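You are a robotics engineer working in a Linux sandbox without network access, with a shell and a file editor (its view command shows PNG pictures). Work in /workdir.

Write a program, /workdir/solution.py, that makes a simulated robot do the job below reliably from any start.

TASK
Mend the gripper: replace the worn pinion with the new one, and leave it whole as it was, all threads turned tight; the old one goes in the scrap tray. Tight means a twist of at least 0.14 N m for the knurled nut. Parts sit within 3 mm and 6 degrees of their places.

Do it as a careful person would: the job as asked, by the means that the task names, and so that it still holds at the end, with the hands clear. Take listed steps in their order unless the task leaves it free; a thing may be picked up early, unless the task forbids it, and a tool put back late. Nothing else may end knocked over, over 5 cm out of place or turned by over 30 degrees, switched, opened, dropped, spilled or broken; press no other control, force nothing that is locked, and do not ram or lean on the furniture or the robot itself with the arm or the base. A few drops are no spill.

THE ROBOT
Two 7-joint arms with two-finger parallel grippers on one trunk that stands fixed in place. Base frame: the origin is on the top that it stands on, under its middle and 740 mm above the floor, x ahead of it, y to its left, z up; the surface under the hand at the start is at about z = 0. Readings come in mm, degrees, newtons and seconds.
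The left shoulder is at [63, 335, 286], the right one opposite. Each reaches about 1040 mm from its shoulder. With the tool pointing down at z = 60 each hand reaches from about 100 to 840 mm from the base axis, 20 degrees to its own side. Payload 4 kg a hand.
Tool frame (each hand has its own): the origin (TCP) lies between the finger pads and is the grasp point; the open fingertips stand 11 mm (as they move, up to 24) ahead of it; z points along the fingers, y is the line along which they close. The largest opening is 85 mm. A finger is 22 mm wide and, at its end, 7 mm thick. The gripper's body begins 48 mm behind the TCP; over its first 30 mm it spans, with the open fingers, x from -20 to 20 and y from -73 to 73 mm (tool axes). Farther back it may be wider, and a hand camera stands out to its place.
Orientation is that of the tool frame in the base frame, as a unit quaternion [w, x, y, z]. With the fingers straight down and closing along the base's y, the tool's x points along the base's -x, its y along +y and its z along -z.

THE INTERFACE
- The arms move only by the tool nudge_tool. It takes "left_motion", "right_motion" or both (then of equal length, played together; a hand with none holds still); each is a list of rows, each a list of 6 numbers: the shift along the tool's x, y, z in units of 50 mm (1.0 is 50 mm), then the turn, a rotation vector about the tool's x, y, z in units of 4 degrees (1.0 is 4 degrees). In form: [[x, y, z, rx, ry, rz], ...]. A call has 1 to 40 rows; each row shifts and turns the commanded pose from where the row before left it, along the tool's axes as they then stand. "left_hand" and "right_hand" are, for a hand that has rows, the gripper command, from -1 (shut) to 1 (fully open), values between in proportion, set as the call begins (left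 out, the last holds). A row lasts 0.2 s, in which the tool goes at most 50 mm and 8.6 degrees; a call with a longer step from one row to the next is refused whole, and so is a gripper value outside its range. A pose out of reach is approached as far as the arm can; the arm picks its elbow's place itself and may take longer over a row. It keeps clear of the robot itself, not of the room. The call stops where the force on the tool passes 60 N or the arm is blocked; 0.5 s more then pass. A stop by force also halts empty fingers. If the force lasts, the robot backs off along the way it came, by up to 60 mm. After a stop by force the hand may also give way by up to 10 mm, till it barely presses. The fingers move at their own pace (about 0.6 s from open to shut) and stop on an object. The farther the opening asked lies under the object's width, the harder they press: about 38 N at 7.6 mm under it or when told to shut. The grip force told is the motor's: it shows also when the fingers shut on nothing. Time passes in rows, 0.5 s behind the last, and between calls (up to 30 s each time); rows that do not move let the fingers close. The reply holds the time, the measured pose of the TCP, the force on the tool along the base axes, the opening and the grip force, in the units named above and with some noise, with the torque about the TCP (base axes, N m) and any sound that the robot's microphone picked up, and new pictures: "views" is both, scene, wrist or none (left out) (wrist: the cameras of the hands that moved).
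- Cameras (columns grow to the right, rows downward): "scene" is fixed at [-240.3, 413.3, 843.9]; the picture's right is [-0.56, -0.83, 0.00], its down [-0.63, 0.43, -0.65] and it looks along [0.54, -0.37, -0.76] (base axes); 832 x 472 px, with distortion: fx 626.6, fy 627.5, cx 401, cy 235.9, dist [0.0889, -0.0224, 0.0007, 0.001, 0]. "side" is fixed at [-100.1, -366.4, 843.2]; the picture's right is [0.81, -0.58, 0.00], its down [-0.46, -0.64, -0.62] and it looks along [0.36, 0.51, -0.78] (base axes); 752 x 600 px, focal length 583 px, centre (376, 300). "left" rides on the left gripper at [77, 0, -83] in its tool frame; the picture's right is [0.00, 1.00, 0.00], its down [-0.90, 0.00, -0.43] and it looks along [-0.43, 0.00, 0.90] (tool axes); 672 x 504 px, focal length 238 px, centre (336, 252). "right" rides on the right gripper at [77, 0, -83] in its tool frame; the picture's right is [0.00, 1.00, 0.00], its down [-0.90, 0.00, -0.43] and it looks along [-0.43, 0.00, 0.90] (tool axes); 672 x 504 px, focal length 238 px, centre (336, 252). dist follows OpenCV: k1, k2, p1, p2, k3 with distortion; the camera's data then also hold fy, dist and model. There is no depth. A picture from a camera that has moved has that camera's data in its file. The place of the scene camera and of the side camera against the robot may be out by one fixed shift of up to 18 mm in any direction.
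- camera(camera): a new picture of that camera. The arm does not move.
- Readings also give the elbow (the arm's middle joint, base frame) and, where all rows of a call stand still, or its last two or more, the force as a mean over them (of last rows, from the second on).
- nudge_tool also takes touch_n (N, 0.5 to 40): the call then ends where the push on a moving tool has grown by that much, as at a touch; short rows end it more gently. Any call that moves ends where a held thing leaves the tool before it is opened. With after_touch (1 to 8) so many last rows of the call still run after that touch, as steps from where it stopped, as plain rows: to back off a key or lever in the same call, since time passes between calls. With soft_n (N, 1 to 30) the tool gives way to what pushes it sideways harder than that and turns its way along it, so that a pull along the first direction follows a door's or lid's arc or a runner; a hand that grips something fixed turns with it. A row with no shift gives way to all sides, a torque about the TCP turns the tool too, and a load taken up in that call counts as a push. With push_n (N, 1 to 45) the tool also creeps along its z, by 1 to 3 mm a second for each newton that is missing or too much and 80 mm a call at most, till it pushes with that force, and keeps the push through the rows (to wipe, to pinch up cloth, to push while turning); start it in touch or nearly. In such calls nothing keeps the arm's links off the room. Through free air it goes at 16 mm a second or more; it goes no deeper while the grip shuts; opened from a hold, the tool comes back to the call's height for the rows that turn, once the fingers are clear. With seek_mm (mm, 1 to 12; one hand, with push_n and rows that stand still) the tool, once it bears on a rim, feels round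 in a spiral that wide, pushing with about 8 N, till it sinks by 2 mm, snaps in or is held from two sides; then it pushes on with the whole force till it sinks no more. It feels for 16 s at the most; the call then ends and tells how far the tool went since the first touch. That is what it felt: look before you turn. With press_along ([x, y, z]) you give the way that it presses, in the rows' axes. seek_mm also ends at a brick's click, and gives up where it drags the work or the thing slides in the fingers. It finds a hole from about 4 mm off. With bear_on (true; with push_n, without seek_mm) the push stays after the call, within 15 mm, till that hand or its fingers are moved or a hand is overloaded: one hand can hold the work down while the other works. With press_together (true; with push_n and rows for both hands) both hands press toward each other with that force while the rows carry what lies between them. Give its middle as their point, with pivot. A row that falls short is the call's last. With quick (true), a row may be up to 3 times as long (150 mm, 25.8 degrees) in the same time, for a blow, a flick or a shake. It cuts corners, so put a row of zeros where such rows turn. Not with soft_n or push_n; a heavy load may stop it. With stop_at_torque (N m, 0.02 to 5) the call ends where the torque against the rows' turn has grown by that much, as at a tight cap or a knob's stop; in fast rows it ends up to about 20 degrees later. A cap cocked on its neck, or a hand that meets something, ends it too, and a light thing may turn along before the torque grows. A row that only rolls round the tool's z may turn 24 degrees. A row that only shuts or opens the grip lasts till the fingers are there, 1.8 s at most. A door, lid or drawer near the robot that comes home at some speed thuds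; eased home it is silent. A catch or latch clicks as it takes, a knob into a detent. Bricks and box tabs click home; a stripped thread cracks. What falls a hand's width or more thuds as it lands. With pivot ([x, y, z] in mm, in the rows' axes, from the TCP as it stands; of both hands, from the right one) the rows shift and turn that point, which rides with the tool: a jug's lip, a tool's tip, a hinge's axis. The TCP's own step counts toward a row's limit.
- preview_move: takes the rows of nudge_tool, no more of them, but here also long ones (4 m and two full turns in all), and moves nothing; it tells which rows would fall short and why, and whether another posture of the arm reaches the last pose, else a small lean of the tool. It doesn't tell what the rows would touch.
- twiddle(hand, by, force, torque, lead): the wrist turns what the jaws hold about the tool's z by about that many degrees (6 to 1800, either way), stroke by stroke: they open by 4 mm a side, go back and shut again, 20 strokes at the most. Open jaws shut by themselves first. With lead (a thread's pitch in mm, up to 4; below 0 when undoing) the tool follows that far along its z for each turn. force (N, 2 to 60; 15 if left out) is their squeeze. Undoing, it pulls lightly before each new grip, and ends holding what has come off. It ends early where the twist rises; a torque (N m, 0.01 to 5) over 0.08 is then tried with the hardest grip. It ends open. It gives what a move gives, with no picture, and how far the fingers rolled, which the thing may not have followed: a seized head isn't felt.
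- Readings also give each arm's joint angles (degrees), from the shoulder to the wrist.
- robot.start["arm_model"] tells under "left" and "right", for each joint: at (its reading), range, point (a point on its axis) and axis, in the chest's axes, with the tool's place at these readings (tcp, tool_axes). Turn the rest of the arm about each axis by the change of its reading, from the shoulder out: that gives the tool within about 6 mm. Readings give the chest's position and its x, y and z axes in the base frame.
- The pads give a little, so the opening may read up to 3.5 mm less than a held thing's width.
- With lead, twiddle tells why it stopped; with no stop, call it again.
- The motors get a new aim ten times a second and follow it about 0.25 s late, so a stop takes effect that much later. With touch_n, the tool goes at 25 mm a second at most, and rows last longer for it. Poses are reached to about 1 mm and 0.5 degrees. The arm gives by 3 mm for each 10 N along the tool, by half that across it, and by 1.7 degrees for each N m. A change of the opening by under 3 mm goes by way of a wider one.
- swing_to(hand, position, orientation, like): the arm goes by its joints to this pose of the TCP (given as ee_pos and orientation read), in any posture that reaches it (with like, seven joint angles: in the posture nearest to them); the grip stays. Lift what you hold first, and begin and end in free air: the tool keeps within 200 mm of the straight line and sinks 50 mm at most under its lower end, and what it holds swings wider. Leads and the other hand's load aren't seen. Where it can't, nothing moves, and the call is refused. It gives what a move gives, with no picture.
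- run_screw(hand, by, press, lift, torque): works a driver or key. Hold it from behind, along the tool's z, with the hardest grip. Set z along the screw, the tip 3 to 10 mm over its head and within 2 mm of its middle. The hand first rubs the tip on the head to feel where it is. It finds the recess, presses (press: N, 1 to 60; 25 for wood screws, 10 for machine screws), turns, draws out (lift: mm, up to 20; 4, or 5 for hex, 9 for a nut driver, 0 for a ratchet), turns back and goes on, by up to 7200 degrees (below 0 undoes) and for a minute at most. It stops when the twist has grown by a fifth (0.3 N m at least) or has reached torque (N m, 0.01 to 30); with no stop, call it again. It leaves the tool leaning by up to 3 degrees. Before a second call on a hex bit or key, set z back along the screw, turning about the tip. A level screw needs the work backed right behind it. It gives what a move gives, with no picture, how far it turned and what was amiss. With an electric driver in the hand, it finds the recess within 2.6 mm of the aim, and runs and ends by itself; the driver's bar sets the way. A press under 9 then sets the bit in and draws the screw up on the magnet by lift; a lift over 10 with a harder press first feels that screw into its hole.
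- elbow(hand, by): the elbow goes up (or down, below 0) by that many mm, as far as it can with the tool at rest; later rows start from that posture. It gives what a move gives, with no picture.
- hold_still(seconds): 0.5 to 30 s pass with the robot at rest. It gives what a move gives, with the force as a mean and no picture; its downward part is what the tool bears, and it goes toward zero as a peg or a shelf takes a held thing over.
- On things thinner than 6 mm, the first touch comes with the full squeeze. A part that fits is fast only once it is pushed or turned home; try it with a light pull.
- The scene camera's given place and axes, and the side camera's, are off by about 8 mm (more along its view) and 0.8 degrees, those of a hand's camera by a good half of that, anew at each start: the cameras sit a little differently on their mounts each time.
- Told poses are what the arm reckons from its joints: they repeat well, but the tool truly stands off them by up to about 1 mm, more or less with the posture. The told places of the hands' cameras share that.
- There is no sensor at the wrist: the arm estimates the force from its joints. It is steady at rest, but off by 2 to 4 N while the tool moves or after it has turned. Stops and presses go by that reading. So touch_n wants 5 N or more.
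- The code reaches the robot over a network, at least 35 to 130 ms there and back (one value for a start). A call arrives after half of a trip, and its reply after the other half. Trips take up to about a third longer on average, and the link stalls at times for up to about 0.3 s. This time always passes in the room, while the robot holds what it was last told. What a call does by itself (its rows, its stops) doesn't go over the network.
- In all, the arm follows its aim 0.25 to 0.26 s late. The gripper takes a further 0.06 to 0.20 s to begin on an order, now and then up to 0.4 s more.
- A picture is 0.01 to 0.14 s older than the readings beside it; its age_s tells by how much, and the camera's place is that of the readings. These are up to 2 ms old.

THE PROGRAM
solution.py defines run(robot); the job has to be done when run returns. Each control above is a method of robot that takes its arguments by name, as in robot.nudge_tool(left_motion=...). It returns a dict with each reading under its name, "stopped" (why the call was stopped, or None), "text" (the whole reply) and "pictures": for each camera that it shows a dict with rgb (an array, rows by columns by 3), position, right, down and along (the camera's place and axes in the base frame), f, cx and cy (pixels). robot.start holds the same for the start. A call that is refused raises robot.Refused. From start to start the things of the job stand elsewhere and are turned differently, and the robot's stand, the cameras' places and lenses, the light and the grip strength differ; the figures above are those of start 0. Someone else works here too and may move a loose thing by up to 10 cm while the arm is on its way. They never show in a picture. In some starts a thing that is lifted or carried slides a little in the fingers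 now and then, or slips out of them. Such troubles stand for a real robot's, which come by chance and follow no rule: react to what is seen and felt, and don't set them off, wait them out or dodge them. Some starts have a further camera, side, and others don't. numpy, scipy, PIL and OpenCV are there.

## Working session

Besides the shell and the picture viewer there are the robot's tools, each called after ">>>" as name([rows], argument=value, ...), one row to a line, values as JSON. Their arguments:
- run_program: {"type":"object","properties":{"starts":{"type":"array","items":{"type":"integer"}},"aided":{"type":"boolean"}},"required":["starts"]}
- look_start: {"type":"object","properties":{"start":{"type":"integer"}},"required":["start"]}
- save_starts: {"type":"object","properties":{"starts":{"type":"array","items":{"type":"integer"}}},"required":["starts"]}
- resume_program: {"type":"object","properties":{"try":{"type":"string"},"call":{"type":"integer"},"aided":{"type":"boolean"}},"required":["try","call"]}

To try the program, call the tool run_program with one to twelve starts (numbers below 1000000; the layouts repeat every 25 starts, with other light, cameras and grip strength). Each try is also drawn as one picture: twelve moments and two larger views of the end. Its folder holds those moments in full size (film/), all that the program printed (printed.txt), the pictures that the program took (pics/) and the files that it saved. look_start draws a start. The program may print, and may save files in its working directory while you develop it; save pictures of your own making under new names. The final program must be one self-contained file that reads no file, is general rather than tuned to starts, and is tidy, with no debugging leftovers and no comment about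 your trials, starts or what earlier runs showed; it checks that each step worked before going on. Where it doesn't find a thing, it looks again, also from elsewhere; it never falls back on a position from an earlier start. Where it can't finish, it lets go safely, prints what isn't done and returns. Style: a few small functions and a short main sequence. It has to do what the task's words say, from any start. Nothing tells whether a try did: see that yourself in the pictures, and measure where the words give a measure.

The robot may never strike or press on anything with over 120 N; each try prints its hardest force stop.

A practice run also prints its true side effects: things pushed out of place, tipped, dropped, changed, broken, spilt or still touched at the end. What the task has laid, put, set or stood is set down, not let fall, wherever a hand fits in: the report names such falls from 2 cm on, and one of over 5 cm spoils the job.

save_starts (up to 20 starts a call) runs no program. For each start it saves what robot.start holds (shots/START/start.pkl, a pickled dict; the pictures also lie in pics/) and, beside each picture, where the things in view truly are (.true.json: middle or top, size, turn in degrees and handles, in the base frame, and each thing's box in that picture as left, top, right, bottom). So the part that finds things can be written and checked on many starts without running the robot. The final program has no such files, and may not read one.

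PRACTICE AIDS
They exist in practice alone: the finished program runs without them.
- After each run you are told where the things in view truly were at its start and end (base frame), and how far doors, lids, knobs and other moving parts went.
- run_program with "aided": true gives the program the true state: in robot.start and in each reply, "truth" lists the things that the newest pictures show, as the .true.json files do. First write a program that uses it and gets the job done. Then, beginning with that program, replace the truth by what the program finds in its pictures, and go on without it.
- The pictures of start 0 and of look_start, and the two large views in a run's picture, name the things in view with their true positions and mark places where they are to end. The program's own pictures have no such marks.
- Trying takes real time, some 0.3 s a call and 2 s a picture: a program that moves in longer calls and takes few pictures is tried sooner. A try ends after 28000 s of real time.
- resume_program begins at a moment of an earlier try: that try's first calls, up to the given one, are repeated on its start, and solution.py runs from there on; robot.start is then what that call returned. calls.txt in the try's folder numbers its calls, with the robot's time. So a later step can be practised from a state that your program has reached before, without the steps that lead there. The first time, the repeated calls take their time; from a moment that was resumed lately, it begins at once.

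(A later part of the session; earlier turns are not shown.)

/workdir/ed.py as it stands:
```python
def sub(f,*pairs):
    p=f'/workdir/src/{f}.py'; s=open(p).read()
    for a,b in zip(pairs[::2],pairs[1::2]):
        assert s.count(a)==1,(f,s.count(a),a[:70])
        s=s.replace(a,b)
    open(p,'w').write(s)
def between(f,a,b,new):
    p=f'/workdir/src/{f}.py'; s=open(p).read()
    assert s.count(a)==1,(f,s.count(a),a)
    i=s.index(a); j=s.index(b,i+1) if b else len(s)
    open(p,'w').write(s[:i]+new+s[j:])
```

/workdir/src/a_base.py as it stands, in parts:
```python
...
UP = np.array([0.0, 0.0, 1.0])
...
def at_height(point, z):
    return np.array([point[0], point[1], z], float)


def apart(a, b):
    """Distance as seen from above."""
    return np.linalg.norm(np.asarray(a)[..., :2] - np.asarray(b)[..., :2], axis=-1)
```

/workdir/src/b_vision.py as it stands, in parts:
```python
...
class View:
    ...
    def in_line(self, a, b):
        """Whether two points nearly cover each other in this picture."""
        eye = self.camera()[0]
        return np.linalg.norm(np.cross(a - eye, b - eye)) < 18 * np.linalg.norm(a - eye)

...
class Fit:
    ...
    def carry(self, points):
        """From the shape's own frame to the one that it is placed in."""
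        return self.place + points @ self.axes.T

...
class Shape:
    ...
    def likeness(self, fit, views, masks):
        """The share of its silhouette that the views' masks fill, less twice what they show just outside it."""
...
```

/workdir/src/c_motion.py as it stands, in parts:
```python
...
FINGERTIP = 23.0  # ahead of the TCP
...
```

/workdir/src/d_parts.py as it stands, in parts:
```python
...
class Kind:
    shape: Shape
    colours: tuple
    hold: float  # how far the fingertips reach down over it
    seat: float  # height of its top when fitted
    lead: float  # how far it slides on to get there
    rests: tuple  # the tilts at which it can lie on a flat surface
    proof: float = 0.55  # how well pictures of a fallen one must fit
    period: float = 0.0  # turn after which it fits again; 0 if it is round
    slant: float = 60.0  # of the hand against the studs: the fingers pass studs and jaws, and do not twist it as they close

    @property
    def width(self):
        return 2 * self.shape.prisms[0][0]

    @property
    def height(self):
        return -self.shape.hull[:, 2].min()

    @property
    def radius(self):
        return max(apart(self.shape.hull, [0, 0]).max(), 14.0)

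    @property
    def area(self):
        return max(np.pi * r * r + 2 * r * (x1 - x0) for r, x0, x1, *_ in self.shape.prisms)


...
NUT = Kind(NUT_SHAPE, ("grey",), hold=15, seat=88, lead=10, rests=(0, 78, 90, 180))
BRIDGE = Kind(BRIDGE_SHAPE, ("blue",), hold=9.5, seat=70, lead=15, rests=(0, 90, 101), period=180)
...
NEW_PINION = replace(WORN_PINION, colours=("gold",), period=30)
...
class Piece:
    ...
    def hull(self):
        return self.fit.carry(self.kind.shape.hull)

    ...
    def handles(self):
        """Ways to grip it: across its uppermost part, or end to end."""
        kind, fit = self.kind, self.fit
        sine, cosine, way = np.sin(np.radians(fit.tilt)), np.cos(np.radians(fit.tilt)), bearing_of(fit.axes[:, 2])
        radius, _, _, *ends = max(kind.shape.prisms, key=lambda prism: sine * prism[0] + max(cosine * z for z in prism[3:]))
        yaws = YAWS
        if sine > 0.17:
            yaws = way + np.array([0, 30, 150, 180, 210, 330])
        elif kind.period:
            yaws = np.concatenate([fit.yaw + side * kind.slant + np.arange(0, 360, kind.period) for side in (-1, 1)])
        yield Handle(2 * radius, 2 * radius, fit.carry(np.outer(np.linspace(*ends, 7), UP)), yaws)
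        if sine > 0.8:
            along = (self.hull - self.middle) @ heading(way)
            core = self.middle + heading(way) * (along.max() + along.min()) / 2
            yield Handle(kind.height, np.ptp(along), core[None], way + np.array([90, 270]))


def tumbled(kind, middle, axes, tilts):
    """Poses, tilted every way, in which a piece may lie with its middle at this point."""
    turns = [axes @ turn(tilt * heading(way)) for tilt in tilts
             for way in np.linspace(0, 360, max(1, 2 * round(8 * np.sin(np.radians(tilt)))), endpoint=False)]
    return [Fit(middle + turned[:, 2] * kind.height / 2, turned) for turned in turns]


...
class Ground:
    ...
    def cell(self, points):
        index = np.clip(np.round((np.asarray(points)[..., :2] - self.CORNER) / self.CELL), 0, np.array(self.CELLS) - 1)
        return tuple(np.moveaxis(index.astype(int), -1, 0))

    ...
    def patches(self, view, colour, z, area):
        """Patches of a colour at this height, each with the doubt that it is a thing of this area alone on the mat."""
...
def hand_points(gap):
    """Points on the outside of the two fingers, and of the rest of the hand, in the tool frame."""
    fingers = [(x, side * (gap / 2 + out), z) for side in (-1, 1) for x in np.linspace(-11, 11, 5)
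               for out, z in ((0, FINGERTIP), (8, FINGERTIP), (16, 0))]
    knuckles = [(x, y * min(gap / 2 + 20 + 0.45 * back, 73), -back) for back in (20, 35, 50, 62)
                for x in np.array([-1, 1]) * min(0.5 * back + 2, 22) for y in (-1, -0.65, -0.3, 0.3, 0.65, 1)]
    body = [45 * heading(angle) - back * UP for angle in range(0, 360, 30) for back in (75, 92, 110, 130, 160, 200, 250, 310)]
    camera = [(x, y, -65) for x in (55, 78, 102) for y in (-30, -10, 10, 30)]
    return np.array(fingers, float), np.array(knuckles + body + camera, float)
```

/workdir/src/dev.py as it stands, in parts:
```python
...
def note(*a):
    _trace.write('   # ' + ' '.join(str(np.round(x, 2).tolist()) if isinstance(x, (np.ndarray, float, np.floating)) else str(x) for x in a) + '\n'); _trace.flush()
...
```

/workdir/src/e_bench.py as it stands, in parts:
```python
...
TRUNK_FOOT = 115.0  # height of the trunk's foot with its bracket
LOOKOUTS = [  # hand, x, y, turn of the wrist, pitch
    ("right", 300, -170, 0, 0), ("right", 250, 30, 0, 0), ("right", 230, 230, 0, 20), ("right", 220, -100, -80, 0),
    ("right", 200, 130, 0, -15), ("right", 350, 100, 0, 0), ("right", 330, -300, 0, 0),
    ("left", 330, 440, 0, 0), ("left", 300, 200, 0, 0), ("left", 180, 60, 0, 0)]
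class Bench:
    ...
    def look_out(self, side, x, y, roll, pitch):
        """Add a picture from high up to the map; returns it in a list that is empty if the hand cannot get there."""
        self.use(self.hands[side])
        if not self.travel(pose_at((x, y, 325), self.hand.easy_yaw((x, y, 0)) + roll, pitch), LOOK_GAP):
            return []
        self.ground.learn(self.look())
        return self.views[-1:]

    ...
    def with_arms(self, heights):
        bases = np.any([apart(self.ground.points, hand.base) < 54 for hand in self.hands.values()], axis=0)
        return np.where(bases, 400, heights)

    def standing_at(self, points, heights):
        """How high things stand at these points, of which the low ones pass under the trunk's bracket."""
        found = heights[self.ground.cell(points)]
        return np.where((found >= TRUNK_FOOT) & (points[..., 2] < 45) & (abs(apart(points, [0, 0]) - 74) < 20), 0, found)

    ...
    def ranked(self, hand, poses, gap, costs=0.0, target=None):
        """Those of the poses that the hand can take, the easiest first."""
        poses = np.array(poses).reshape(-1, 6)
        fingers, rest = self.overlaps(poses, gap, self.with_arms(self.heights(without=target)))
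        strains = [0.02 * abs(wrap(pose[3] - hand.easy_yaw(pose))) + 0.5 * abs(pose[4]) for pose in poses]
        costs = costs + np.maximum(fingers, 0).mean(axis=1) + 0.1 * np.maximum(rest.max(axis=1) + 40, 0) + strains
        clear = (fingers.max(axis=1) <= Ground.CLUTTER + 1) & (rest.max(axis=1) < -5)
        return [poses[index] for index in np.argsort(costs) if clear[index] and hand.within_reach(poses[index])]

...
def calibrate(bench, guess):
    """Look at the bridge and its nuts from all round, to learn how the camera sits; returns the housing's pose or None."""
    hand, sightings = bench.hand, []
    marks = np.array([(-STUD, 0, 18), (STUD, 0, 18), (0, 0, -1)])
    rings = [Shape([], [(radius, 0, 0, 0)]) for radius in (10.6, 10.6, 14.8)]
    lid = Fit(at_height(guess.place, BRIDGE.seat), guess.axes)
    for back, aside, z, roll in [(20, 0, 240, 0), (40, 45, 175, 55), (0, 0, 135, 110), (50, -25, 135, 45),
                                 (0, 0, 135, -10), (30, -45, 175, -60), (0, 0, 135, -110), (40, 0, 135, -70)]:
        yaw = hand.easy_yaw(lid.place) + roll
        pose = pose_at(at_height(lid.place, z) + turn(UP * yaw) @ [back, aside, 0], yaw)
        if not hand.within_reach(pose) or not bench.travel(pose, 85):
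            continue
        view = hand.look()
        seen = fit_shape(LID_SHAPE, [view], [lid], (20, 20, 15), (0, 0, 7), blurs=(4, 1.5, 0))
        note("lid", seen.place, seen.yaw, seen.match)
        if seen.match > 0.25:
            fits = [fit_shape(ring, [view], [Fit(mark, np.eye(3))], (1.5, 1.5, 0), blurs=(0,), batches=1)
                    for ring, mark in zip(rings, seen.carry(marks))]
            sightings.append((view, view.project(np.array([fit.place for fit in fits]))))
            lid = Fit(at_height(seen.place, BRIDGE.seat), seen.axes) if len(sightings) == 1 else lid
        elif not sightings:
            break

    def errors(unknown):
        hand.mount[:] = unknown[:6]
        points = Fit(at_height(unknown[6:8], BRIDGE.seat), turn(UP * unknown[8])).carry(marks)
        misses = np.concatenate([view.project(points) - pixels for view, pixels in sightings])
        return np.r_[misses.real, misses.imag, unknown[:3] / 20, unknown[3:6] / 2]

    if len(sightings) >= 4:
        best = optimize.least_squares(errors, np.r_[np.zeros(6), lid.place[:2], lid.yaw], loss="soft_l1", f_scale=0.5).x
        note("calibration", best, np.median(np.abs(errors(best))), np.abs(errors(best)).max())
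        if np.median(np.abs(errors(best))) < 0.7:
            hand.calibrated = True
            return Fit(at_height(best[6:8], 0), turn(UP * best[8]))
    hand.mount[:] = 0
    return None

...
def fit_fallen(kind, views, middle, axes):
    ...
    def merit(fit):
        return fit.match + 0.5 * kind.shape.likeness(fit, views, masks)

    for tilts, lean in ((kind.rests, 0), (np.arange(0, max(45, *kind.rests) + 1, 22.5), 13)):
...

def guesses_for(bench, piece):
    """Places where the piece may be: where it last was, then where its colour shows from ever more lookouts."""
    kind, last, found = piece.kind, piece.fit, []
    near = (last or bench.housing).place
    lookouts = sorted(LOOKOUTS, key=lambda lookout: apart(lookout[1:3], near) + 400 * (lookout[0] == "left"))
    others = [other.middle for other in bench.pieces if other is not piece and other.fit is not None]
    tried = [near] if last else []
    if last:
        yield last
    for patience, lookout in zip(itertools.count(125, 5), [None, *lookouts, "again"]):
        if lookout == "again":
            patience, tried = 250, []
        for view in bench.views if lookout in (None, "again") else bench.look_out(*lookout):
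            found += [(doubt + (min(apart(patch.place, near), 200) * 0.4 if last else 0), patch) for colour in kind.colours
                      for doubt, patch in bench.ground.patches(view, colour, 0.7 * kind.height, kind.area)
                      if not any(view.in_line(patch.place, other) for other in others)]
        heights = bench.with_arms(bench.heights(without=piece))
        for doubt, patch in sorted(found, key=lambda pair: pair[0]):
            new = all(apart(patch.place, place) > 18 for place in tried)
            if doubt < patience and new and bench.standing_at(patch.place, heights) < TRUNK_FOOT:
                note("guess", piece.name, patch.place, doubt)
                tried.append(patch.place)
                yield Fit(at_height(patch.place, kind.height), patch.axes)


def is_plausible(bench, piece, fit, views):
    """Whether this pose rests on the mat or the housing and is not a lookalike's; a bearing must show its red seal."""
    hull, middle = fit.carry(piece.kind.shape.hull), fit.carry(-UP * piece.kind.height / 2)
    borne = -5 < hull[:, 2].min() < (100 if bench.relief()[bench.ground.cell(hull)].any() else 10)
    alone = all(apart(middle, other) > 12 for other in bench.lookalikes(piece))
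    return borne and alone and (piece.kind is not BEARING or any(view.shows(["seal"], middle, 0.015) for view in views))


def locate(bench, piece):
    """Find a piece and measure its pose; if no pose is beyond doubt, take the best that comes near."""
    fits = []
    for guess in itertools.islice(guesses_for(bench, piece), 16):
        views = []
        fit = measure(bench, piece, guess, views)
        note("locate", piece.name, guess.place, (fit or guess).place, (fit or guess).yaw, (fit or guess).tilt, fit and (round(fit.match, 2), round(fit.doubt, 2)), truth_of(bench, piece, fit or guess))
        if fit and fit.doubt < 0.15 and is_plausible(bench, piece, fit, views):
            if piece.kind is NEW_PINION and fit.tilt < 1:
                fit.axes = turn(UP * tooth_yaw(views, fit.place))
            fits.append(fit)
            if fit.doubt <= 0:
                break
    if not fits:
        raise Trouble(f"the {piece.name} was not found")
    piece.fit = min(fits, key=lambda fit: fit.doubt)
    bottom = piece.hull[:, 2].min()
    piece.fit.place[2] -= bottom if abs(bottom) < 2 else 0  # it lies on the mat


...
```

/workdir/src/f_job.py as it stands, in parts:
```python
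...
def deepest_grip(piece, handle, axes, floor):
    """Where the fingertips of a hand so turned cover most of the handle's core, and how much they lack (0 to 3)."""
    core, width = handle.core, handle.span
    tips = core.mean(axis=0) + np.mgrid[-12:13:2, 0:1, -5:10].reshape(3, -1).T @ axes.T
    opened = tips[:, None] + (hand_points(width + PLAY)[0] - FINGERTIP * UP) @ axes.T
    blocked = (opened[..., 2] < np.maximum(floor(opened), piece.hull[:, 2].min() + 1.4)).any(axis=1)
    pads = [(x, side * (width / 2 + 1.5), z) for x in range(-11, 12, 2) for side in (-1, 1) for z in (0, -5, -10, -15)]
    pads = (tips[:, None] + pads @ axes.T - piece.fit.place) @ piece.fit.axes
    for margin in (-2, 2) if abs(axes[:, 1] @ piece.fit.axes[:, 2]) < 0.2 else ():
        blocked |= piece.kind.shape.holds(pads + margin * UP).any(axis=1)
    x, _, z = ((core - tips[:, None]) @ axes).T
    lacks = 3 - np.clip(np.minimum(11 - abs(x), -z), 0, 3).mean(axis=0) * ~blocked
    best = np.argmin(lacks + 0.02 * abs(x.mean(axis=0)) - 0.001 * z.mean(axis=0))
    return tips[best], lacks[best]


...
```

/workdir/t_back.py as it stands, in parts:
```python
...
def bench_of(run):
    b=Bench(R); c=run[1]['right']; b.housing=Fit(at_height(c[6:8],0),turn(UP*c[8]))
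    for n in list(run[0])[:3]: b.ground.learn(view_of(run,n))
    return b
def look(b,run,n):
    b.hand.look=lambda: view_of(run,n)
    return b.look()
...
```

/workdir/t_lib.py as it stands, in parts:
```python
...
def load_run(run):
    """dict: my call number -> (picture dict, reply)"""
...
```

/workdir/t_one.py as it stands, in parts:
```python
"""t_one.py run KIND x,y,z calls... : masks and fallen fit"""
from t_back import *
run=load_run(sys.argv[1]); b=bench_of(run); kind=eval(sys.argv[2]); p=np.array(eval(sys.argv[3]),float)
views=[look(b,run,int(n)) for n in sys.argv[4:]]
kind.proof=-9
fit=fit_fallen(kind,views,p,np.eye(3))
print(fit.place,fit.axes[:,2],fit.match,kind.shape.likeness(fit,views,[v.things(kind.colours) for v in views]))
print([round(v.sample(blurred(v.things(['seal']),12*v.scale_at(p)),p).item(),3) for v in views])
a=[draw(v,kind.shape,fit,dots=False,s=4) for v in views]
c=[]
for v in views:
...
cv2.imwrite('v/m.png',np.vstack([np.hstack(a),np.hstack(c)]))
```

```bash
cd /workdir && cat > e22.py <<'EOF'
from ed import *
sub('d_parts', '''    """Poses, tilted every way, in which a piece may lie with its middle at this point."""
''', '''    """Poses, tilted every way, in which a piece may lie with its middle at this point, or as near as the mat allows."""
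''', '''    return [Fit(middle + turned[:, 2] * kind.height / 2, turned) for turned in turns]
''', '''    fits = [Fit(middle + turned[:, 2] * kind.height / 2, turned) for turned in turns]
    return [Fit(fit.place - UP * min(kind.bottom(fit), 0), fit.axes) for fit in fits]
''', '''    @property
    def width(self):
''', '''    def bottom(self, fit):
        return fit.carry(self.shape.hull)[:, 2].min()

    @property
    def width(self):
''',
'''        """Ways to grip it: across its uppermost part, or end to end."""''', '''        """Ways to grip it: across its uppermost round part, or end to end."""''',
'''        radius, _, _, *ends = max(kind.shape.prisms, key=lambda prism: sine * prism[0] + max(cosine * z for z in prism[3:]))
''', '''        rounds = [(radius, ends) for radius, x0, x1, *ends in kind.shape.prisms if x0 == x1]
        radius, ends = max(rounds, key=lambda part: sine * part[0] + max(cosine * z for z in part[1]))
''',
'''    fingers = [(x, side * (gap / 2 + out), z) for side in (-1, 1) for x in np.linspace(-11, 11, 5)
               for out, z in ((0, FINGERTIP), (8, FINGERTIP), (16, 0))]
''', '''    fingers = [(x, side * (gap / 2 + out), FINGERTIP - back) for side in (-1, 1) for x in np.linspace(-11, 11, 4)
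               for back in (0, 11, 22, 33) for out in (0, 8 + 0.35 * back)]
''')
sub('e_bench', '''        return fit.match + 0.5 * kind.shape.likeness(fit, views, masks)
''', '''        return fit.match + 0.5 * kind.shape.likeness(fit, views, masks) + 0.04 * min(kind.bottom(fit) + 2, 0)
''', 'costs = costs + np.maximum(fingers, 0).mean(axis=1) + 0.1', 'costs = costs + 1.6 * np.maximum(fingers, 0).mean(axis=1) + 0.1',
'''    bottom = piece.hull[:, 2].min()
''', '''    bottom = piece.kind.bottom(piece.fit)
''', 'borne = -5 < hull[:, 2].min() <', 'borne = -5 < piece.kind.bottom(fit) <')
between('e_bench', 'def guesses_for(bench, piece):', 'def is_plausible', '''def sightings(bench, piece, view):
    """Patches of the piece's colours on the mat or on the housing, each with the doubt that it is the piece."""
    kind, relief, lookalikes = piece.kind, bench.relief(), bench.lookalikes(piece)
    for colour, level in itertools.product(kind.colours, (0, 45)):
        for doubt, patch in bench.ground.patches(view, colour, level + 0.7 * kind.height, kind.area):
            fit = Fit(at_height(patch.place, level + kind.height), patch.axes)
            if any(view.in_line(patch.place, other) for other in lookalikes):
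                continue
            if not level:
                yield doubt, fit
            elif 20 < relief[bench.ground.cell(fit.place)] < TRUNK_FOOT:
                yield 0.5 * doubt, fit


def guesses_for(bench, piece):
    """Places where the piece may be: where it last was, then where its colour shows from ever more lookouts."""
    last, found = piece.fit, []
    near = (last or bench.housing).place
    lookouts = sorted(LOOKOUTS, key=lambda lookout: apart(lookout[1:3], near) + 400 * (lookout[0] == "left"))
    tried = [near] if last else []
    if last:
        yield last
    for patience, lookout in zip(itertools.count(125, 5), [None, *lookouts, "again"]):
        if lookout == "again":
            patience, tried = 250, []
        for view in bench.views if lookout in (None, "again") else bench.look_out(*lookout):
            found += [(doubt + (min(apart(guess.place, near), 200) * 0.4 if last else 0), guess)
                      for doubt, guess in sightings(bench, piece, view)]
        heights = bench.with_arms(bench.heights(without=piece))
        for doubt, guess in sorted(found, key=lambda pair: pair[0]):
            new = all(apart(guess.place, place) > 18 for place in tried)
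            if doubt < patience and new and bench.standing_at(guess.place, heights) < TRUNK_FOOT:
                note("guess", piece.name, guess.place, doubt)
                tried.append(guess.place)
                yield guess


''')
sub('e_bench', 'hand, sightings = bench.hand, []', 'hand, shots = bench.hand, []', '            sightings.append((view', '            shots.append((view',
 'if len(sightings) == 1', 'if len(shots) == 1', 'elif not sightings:', 'elif not shots:', 'for view, pixels in sightings]', 'for view, pixels in shots]', 'if len(sightings) >= 4', 'if len(shots) >= 4')
sub('f_job', 'piece.hull[:, 2].min() + 1.4', 'piece.kind.bottom(piece.fit) + 1.4')
EOF
python e22.py; python t_one.py 027_start12 NEW_PINION 58.6,-61.3,3 325 328 331; cat > t_guess.py <<'EOF'
from t_back import *
for r,name,a,z in (('027_start19','bridge',178,230),('027_start12','new',241,256),('027_start12','new',0,30),('027_start9','new',236,250),('027_start21','nut',102,140)):
    run=load_run(r); b=bench_of(run)
    P={'bridge':Piece('b',BRIDGE),'new':Piece('n',NEW_PINION),'nut':Piece('n',NUT,1)}[name]
    b.pieces=[P]
    print(r,b.housing.place.round(),end=': ')
    for n in [k for k in run[0] if a<k<z][:7]:
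        v=look(b,run,n)
        print(n,[(round(d),*p.place.round().astype(int).tolist()) for d,p in sightings(b,P,v) if d<150],end=' ')
    print()
EOF
python t_guess.py | sed 's/, /,/g'
```

```text
[ 67.22 -67.46   5.97] [ 0.83 -0.35 -0.44] 0.16769982515451298 0.32366997
[0.0, 0.0, 0.0]
027_start19 [135.  70.   0.]: 183 [(58,82,66,18),(33,129,67,63)] 187 [(57,145,105,18),(33,138,74,63)] 191 [(71,116,61,18),(38,134,66,63)] 194 [] 198 [(33,123,41,18),(35,136,63,63)] 201 [] 204 [(58,104,94,18),(40,133,70,63)] 
027_start12 [167.  21.   0.]: 247 [(46,156,-43,22),(50,163,-5,67)] 251 [(71,141,-12,22),(56,167,-13,67)] 255 [(71,157,-29,22),(50,161,-9,67)] 
027_start12 [167.  21.   0.]: 7 [(67,132,181,22)] 11 [(79,132,183,22)] 15 [(88,132,185,22)] 18 [(71,132,182,22)] 21 [] 24 [(62,130,183,22)] 28 [] 
027_start9 [166.  46.   0.]: 241 [(0,118,185,22)] 245 [(73,120,174,22)] 249 [(0,117,186,22)] 
027_start21 [174. 123.   0.]: 108 [] 112 [(130,413,272,30)] 116 [] 119 [] 122 [] 125 [] 128 [] 
```

```bash
cd /workdir && ls && wc -l src/*.py && cat build.sh final.sh x_inject.py
```

```text
__pycache__
base.py
build.sh
cands.pkl
cases.pkl
e1.py
e10.py
e11.py
e12.py
e13.py
e14.py
e15.py
e16.py
e17.py
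e18.py
e19.py
e2.py
e20.py
e21.py
e22.py
e3.py
e4.py
e5.py
e6.py
e7.py
e8.py
e9.py
ed.py
ev.sh
final.sh
intray.pkl
iou.pkl
m_motion.py
mk.sh
mont.py
moves.py
pics
runs
shots
slides.py
solution.py
src
src_v1
src_v2
start0
summ.py
t_back.py
t_cal.py
t_cands.log
t_cands.py
t_cases.py
t_crop.py
t_dbg.py
t_dbg2.py
t_dim.py
t_dim2.py
t_dim3.py
t_drop.py
t_fallen.py
t_fit.py
t_grasp.py
t_ground.py
t_guess.py
t_iou.py
t_lib.py
t_lying.py
t_mask.py
t_one.py
t_ortho.py
t_ortho2.py
t_racks.py
t_rule.py
t_show.py
t_slips.py
t_tray.py
t_tri.py
t_tumb.py
tools.py
tr.sh
v
x_drop.py
x_inject.py
x_probe.py
x_survey.py
x_torque.py
   57 src/a_base.py
  210 src/b_vision.py
  150 src/c_motion.py
  187 src/d_parts.py
   83 src/dev.py
  389 src/e_bench.py
  427 src/f_job.py
 1503 total
#!/bin/bash
# build.sh [extra files]: development build
cd /workdir; cat src/a_base.py src/b_vision.py src/c_motion.py src/d_parts.py src/e_bench.py src/f_job.py src/dev.py "$@" > solution.py; python -m py_compile solution.py && wc -l solution.py
#!/bin/bash
# final build: no notes, no development wrapper
cd /workdir; cat src/a_base.py src/b_vision.py src/c_motion.py src/d_parts.py src/e_bench.py src/f_job.py | grep -v '^ *note(' > solution.py
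python -m py_compile solution.py && wc -l solution.py; python -m pyflakes solution.py 2>/dev/null; grep -n 'note\|truth' solution.py

# ---- fault injection (development only): let the load go in mid-carry; spoil the tooth phase
_B = []
_init = Bench.__init__
def _new_init(self, robot):
    _init(self, robot); _B.append(self)
    _B.append(np.random.default_rng(int(robot.start['pictures']['right']['rgb'].sum()) + SALT))
Bench.__init__ = _new_init
SALT, DROPS, CHANCE = 2, 2, 0.2
_dropped = []
_move = Hand.move
def _new_move(self, path, gap=None, step=35.0):
    bench, rng = _B
    if bench.load and len(path) > 3 and len(_dropped) < DROPS and rng.random() < CHANCE and bench.load.name not in _dropped:
        near = [i for i, p in enumerate(path) if apart(p, bench.housing.place) < 70]
        k = rng.choice(near) if near and rng.random() < 0.15 else rng.integers(len(path))
        part = list(path[:k + 1]); part[-1] = part[-1] + np.r_[rng.uniform(-8, 8, 2), 0, 0, 0, 0]
        _move(self, part, gap, step)
        _dropped.append(bench.load.name)
        note('INJECT', bench.load.name, self.aim[:3], (self.aim[:3] - bench.housing.place) @ bench.housing.axes)
        self.set_gap(bench.width + 5)
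        rest = list(path[k + 1:k + 3])
        if rest: _move(self, rest, gap, step)
        raise Mishap('dropped on purpose')
    return _move(self, path, gap, step)
Hand.move = _new_move
_tooth = tooth_yaw
def tooth_yaw(views, place):
    off = 0; note('PHASE', off)
    return _tooth(views, place) + off

_scrap = scrap
def scrap(bench, piece):
    global JAW
    _scrap(bench, piece)
    if False:
        keep = JAW; JAW += _B[1].choice([-5, 4]); note('SHIFT', JAW)
        centre_racks(bench); JAW = keep; bench.upset = True
```

```bash
cd /workdir && cat src/a_base.py src/b_vision.py
```

```text
"""Mend the bench gripper: swap its worn pinion for the new one and screw it together again.

Lengths are in mm and angles in degrees, in the robot's base frame.
"""
import contextlib
import itertools
import math
from dataclasses import dataclass, field, replace

import cv2
import numpy as np
from scipy import ndimage, optimize
from scipy.spatial.transform import Rotation

UP = np.array([0.0, 0.0, 1.0])
STILL = [0.0] * 6
YAWS = np.arange(0, 360, 15.0)


class Trouble(Exception):
    """The job cannot go on."""


class Mishap(Trouble):
    """A step did not work, but can be tried again."""


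# ---------------------------------------------------------------- geometry

def turn(rotvec):
    return Rotation.from_rotvec(rotvec, degrees=True).as_matrix()


def heading(yaw):
    return np.array([np.cos(np.radians(yaw)), np.sin(np.radians(yaw)), 0.0])


def bearing_of(vector):
    return np.degrees(np.arctan2(vector[1], vector[0]))


def angle_between(a, b):
    return np.degrees(np.arctan2(np.linalg.norm(np.cross(a, b), axis=-1), np.sum(a * b, axis=-1)))


def wrap(angle, period=360.0):
    return (angle + period / 2) % period - period / 2


def at_height(point, z):
    return np.array([point[0], point[1], z], float)


def apart(a, b):
    """Distance as seen from above."""
    return np.linalg.norm(np.asarray(a)[..., :2] - np.asarray(b)[..., :2], axis=-1)


# ---------------------------------------------------------------- pictures

MAT_RGB = np.array([62.0, 98.0, 78.0])
COLOURS = {  # hue, its spread, range of saturation, least value
    "mat": (145, 40, (0.17, 0.7), 15),
    "blue": (216, 20, (0.55, 1.0), 30),
    "red": (5, 14, (0.4, 1.0), 50),
    "seal": (8, 19, (0.3, 1.0), 25),
    "gold": (44, 16, (0.45, 1.0), 45),
    "brown": (30, 16, (0.35, 1.0), 15),
    "grey": (0, 180, (0.0, 0.17), 50),
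}


def sample(image, pixels, interpolation=cv2.INTER_LINEAR):
    """The image's values at pixels that are given as complex numbers: column + row * 1j."""
    pixels = np.atleast_2d(pixels).astype(np.complex64)
    return cv2.remap(np.asarray(image, np.float32), pixels.real.copy(), pixels.imag.copy(), interpolation)


def blurred(image, sigma):
    return cv2.GaussianBlur(np.asarray(image, np.float32), (0, 0), sigma)


class View:
    """A hand camera's picture, its colours balanced on the green mat."""

    def __init__(self, picture, mount, gap):
        self.picture, self.mount = picture, mount
        self.rgb = picture["rgb"].astype(np.float32)
        rows, columns = np.indices(self.rgb.shape[:2])
        below, aside = rows - picture["cy"], abs(columns - picture["cx"]) - gap
        self.own = (below > 190) | ((below > 15) & (aside > -15) & (aside < 35 + 1.6 * below))  # the hand itself
        self.backdrop = np.zeros(rows.shape, bool)  # fixed things, against which grey tells nothing
        mat = self.coloured("mat")
        if mat.mean() > 0.02:
            self.rgb *= np.float32(MAT_RGB / np.median(self.rgb[mat], axis=0))

    def camera(self):
        """Place and axes of the camera, corrected for how it sits on its mount."""
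        told = np.column_stack([self.picture[name] for name in ("right", "down", "along")])
        return self.picture["position"] + told @ self.mount[:3], told @ turn(self.mount[3:])

    def project(self, points):
        place, axes = self.camera()
        x, y, depth = np.moveaxis((points - place) @ axes, -1, 0)
        return (x + 1j * y) * self.picture["f"] / np.maximum(depth, 1e-3) + self.picture["cx"] + 1j * self.picture["cy"]

    def points_at(self, heights):
        """Where the rays through every second pixel come down to each of these heights."""
        place, axes = self.camera()
        rows, columns = np.indices(self.own.shape)[:, ::2, ::2]
        rays = np.dstack([columns - self.picture["cx"], rows - self.picture["cy"], 0 * rows + self.picture["f"]]) @ axes.T
        return (place + rays * (z - place[2]) / np.minimum(rays[..., 2:], -1) for z in heights)

    def scale_at(self, point):
        """Pixels to the millimetre."""
        return self.picture["f"] / np.linalg.norm(point - self.camera()[0])

    def in_line(self, a, b):
        """Whether two points nearly cover each other in this picture."""
        eye = self.camera()[0]
        return np.linalg.norm(np.cross(a - eye, b - eye)) < 18 * np.linalg.norm(a - eye)

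    def sample(self, image, points):
        return sample(image, self.project(points))

    def coloured(self, colour):
        hue, saturation, value = cv2.split(cv2.cvtColor(blurred(self.rgb, 0.8), cv2.COLOR_RGB2HSV))
        middle, spread, (palest, richest), darkest = COLOURS[colour]
        shade = (saturation >= palest) & (saturation <= richest) & (value > darkest)
        return (abs(wrap(hue - middle)) <= spread) & shade

    def things(self, colours):
        """Where anything but the hand shows one of these colours."""
        return np.any([self.coloured(colour) & ~(self.backdrop & (colour == "grey")) for colour in colours], axis=0) & ~self.own

    def shows(self, colours, point, share=0.04):
        return self.sample(blurred(self.things(colours), 12 * self.scale_at(point)), point).item() > share


class Edges:
    """The edges that a view shows round a point, as doubled directions of length near 1 where they are clear."""

    def __init__(self, view, point, radius, blurs):
        half = int(1.5 * radius * view.scale_at(point)) + 12
        self.view, self.corner = view, np.round(view.project(point)) - half * (1 + 1j)
        steps = np.arange(4 * half) / 2 + 0.25
        image = blurred(sample(np.log(view.rgb + 20), self.corner + steps + 1j * steps[:, None], cv2.INTER_CUBIC), 1.2)
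        slope = cv2.Sobel(image, -1, 1, 0, scale=0.25) + 1j * cv2.Sobel(image, -1, 0, 1, scale=0.25)
        edges = (slope ** 2).sum(axis=2)
        edges /= cv2.dilate(abs(edges), np.ones((7, 7))) + 0.05 ** 2
        edges = np.dstack([edges.real, edges.imag])
        self.fields = {blur: blurred(edges, 2 * blur) * math.hypot(1, blur / 0.7) if blur else edges for blur in blurs}

    def match(self, points, tangents, blur):
        """For each model point, how well the picture shows an edge along its tangent (-1 to 1)."""
        pixels = self.view.project(points)
        way = (self.view.project(points + 0.1 * tangents) - pixels) ** 2
        seen = sample(self.fields[blur], 2 * (pixels - self.corner) - (0.5 + 0.5j))
        return -(seen[..., 0] * way.real + seen[..., 1] * way.imag) / (abs(way) + 1e-12)


def blob_among(spots, views, colours, radius):
    """The spot that all views show best as a blob of these colours, or None."""
    strengths = []
    for view in views:
        mask, sigma = view.things(colours), radius * view.scale_at(spots.mean(axis=0))
        strengths.append(view.sample(blurred(mask, 0.5 * sigma) - blurred(mask, 1.5 * sigma), spots)[0])
    strength = np.mean(strengths, axis=0) + np.min(strengths, axis=0)
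    note("blob", spots[strength.argmax()], strength.max())
    return spots[strength.argmax()] if strength.max() > 0.15 else None


# ---------------------------------------------------------------- shapes and their poses

@dataclass
class Fit:
    place: np.ndarray
    axes: np.ndarray
    match: float = 0.0  # share of the shape's edges that the pictures show
    doubt: float = 0.0  # by how much the pictures fall short of proving it

    def carry(self, points):
        """From the shape's own frame to the one that it is placed in."""
        return self.place + points @ self.axes.T

    @property
    def tilt(self):
        return angle_between(self.axes[:, 2], UP)

    @property
    def yaw(self):
        return bearing_of(self.axes[:, 0])


def outline(radius, x0, x1, z):
    """Points and tangents round a circle that is drawn out from x0 to x1."""
    angles = np.linspace(0, 2 * np.pi, 4 * round(radius), endpoint=False) + 0.01
    points = [(radius * np.cos(a) + (x1 if np.cos(a) > 0 else x0), radius * np.sin(a), z) for a in angles]
    tangents = [(-np.sin(a), np.cos(a), 0) for a in angles]
    flanks = [(x, y, z) for x in np.arange(x0 + 1, x1, 2.0) for y in (-radius, radius)]
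    return np.array(points + flanks), np.array(tangents + [(1, 0, 0)] * len(flanks))


class Shape:
    """A solid with its origin in the middle of its top face."""

    def __init__(self, prisms, rims):
        self.prisms = prisms  # radius, x from, x to, z from, z to
        self.rims = [outline(*rim) for rim in rims]  # the edges that pictures show well when it stands upright
        self.ends = [outline(r, x0, x1, z) for r, x0, x1, *heights in prisms for z in heights]
        self.hull = np.vstack([points[::3] for points, _ in self.ends or self.rims])

    def holds(self, points):
        x, y, z = np.moveaxis(points, -1, 0)
        inside = np.zeros(x.shape, bool)
        for r, x0, x1, z0, z1 in self.prisms:
            inside |= (np.hypot(x - np.clip(x, x0, x1), y) < r - 0.1) & (z > z0 + 0.1) & (z < z1 - 0.1)
        return inside

    def edges(self, fit, eye):
        """Points and tangents, in the shape's own frame, of the edges that show from the eye in this pose."""
        eye, lines = (eye - fit.place) @ fit.axes, self.rims
        if fit.tilt > 30:
            aside = heading(bearing_of(eye) + 90)
            sides = np.array([side * r * aside + z * UP for r, x0, x1, z0, z1 in self.prisms if x0 == x1
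                              for side in (-1, 1) for z in np.arange(z0 + 0.5, z1, 0.6)])
            lines = lines + self.ends + [(sides, np.tile(UP, (len(sides), 1)))]
        points, tangents = (np.vstack(part) for part in zip(*lines))
        rays = (eye - points) / np.linalg.norm(eye - points, axis=1, keepdims=True)
        shown = ~self.holds(points + rays * np.geomspace(1, 50, 16)[:, None, None]).any(axis=0)
        return points[shown], tangents[shown]

    def likeness(self, fit, views, masks):
        """The share of its silhouette that the views' masks fill, less twice what they show just outside it."""
        filled = area = 0.0
        for view, mask in zip(views, masks):
            inside = np.zeros(mask.shape, np.float32)
            for (bottom, _), (top, _) in zip(self.ends[::2], self.ends[1::2]):
                pixels = np.round(view.project(fit.carry(np.vstack([bottom, top]))))
                cv2.fillConvexPoly(inside, cv2.convexHull(np.int32(np.c_[pixels.real, pixels.imag])), 1)
            outside = cv2.dilate(inside, np.ones((2 * int(6 * view.scale_at(fit.place)) + 1,) * 2)) - inside
            filled += inside[mask].sum() - 2 * outside[mask].sum()
            area += inside[~view.own].sum()
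        return filled / max(area, 1)


def fit_shape(shape, views, guesses, shift, twist=(0, 0, 0), blurs=(1.5, 0), batches=6, merit=lambda fit: fit.match):
    """The pose near one of the guesses, within these shifts and twists, at which the shape's edges show best."""
    radius = np.linalg.norm(shape.hull, axis=1).max() + max(shift)
    pictures = [Edges(view, guesses[0].place, radius, blurs) for view in views]
    random, ranges = np.random.default_rng(0), np.array([*shift, *twist], float)

    def search(guess):
        edges = [shape.edges(guess, view.camera()[0]) for view in views]
        steps = random.uniform(-1, 1, (batches, 400, 6)) * ranges
        for blur, spread in zip(np.repeat(blurs, 3), np.geomspace(0.12, 0.012, 3 * len(blurs))):
            matches = np.concatenate([matches_at(guess, batch, edges, blur) for batch in steps])
            best = steps.reshape(-1, 6)[np.argsort(-matches)[:20]]
            steps = (np.repeat(best, 20, axis=0) + random.normal(0, spread, (400, 6)) * ranges)[None]
        return Fit(guess.place + best[0, :3], turn(best[0, 3:]) @ guess.axes, matches.max())

    def matches_at(guess, steps, edges, blur):
        places, axes = guess.place + steps[:, None, :3], (turn(steps[:, 3:]) @ guess.axes).mT
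        return np.hstack([picture.match(places + points @ axes, tangents @ axes, blur)
                          for picture, (points, tangents) in zip(pictures, edges)]).mean(axis=1)

    return max(map(search, guesses), key=merit)
```

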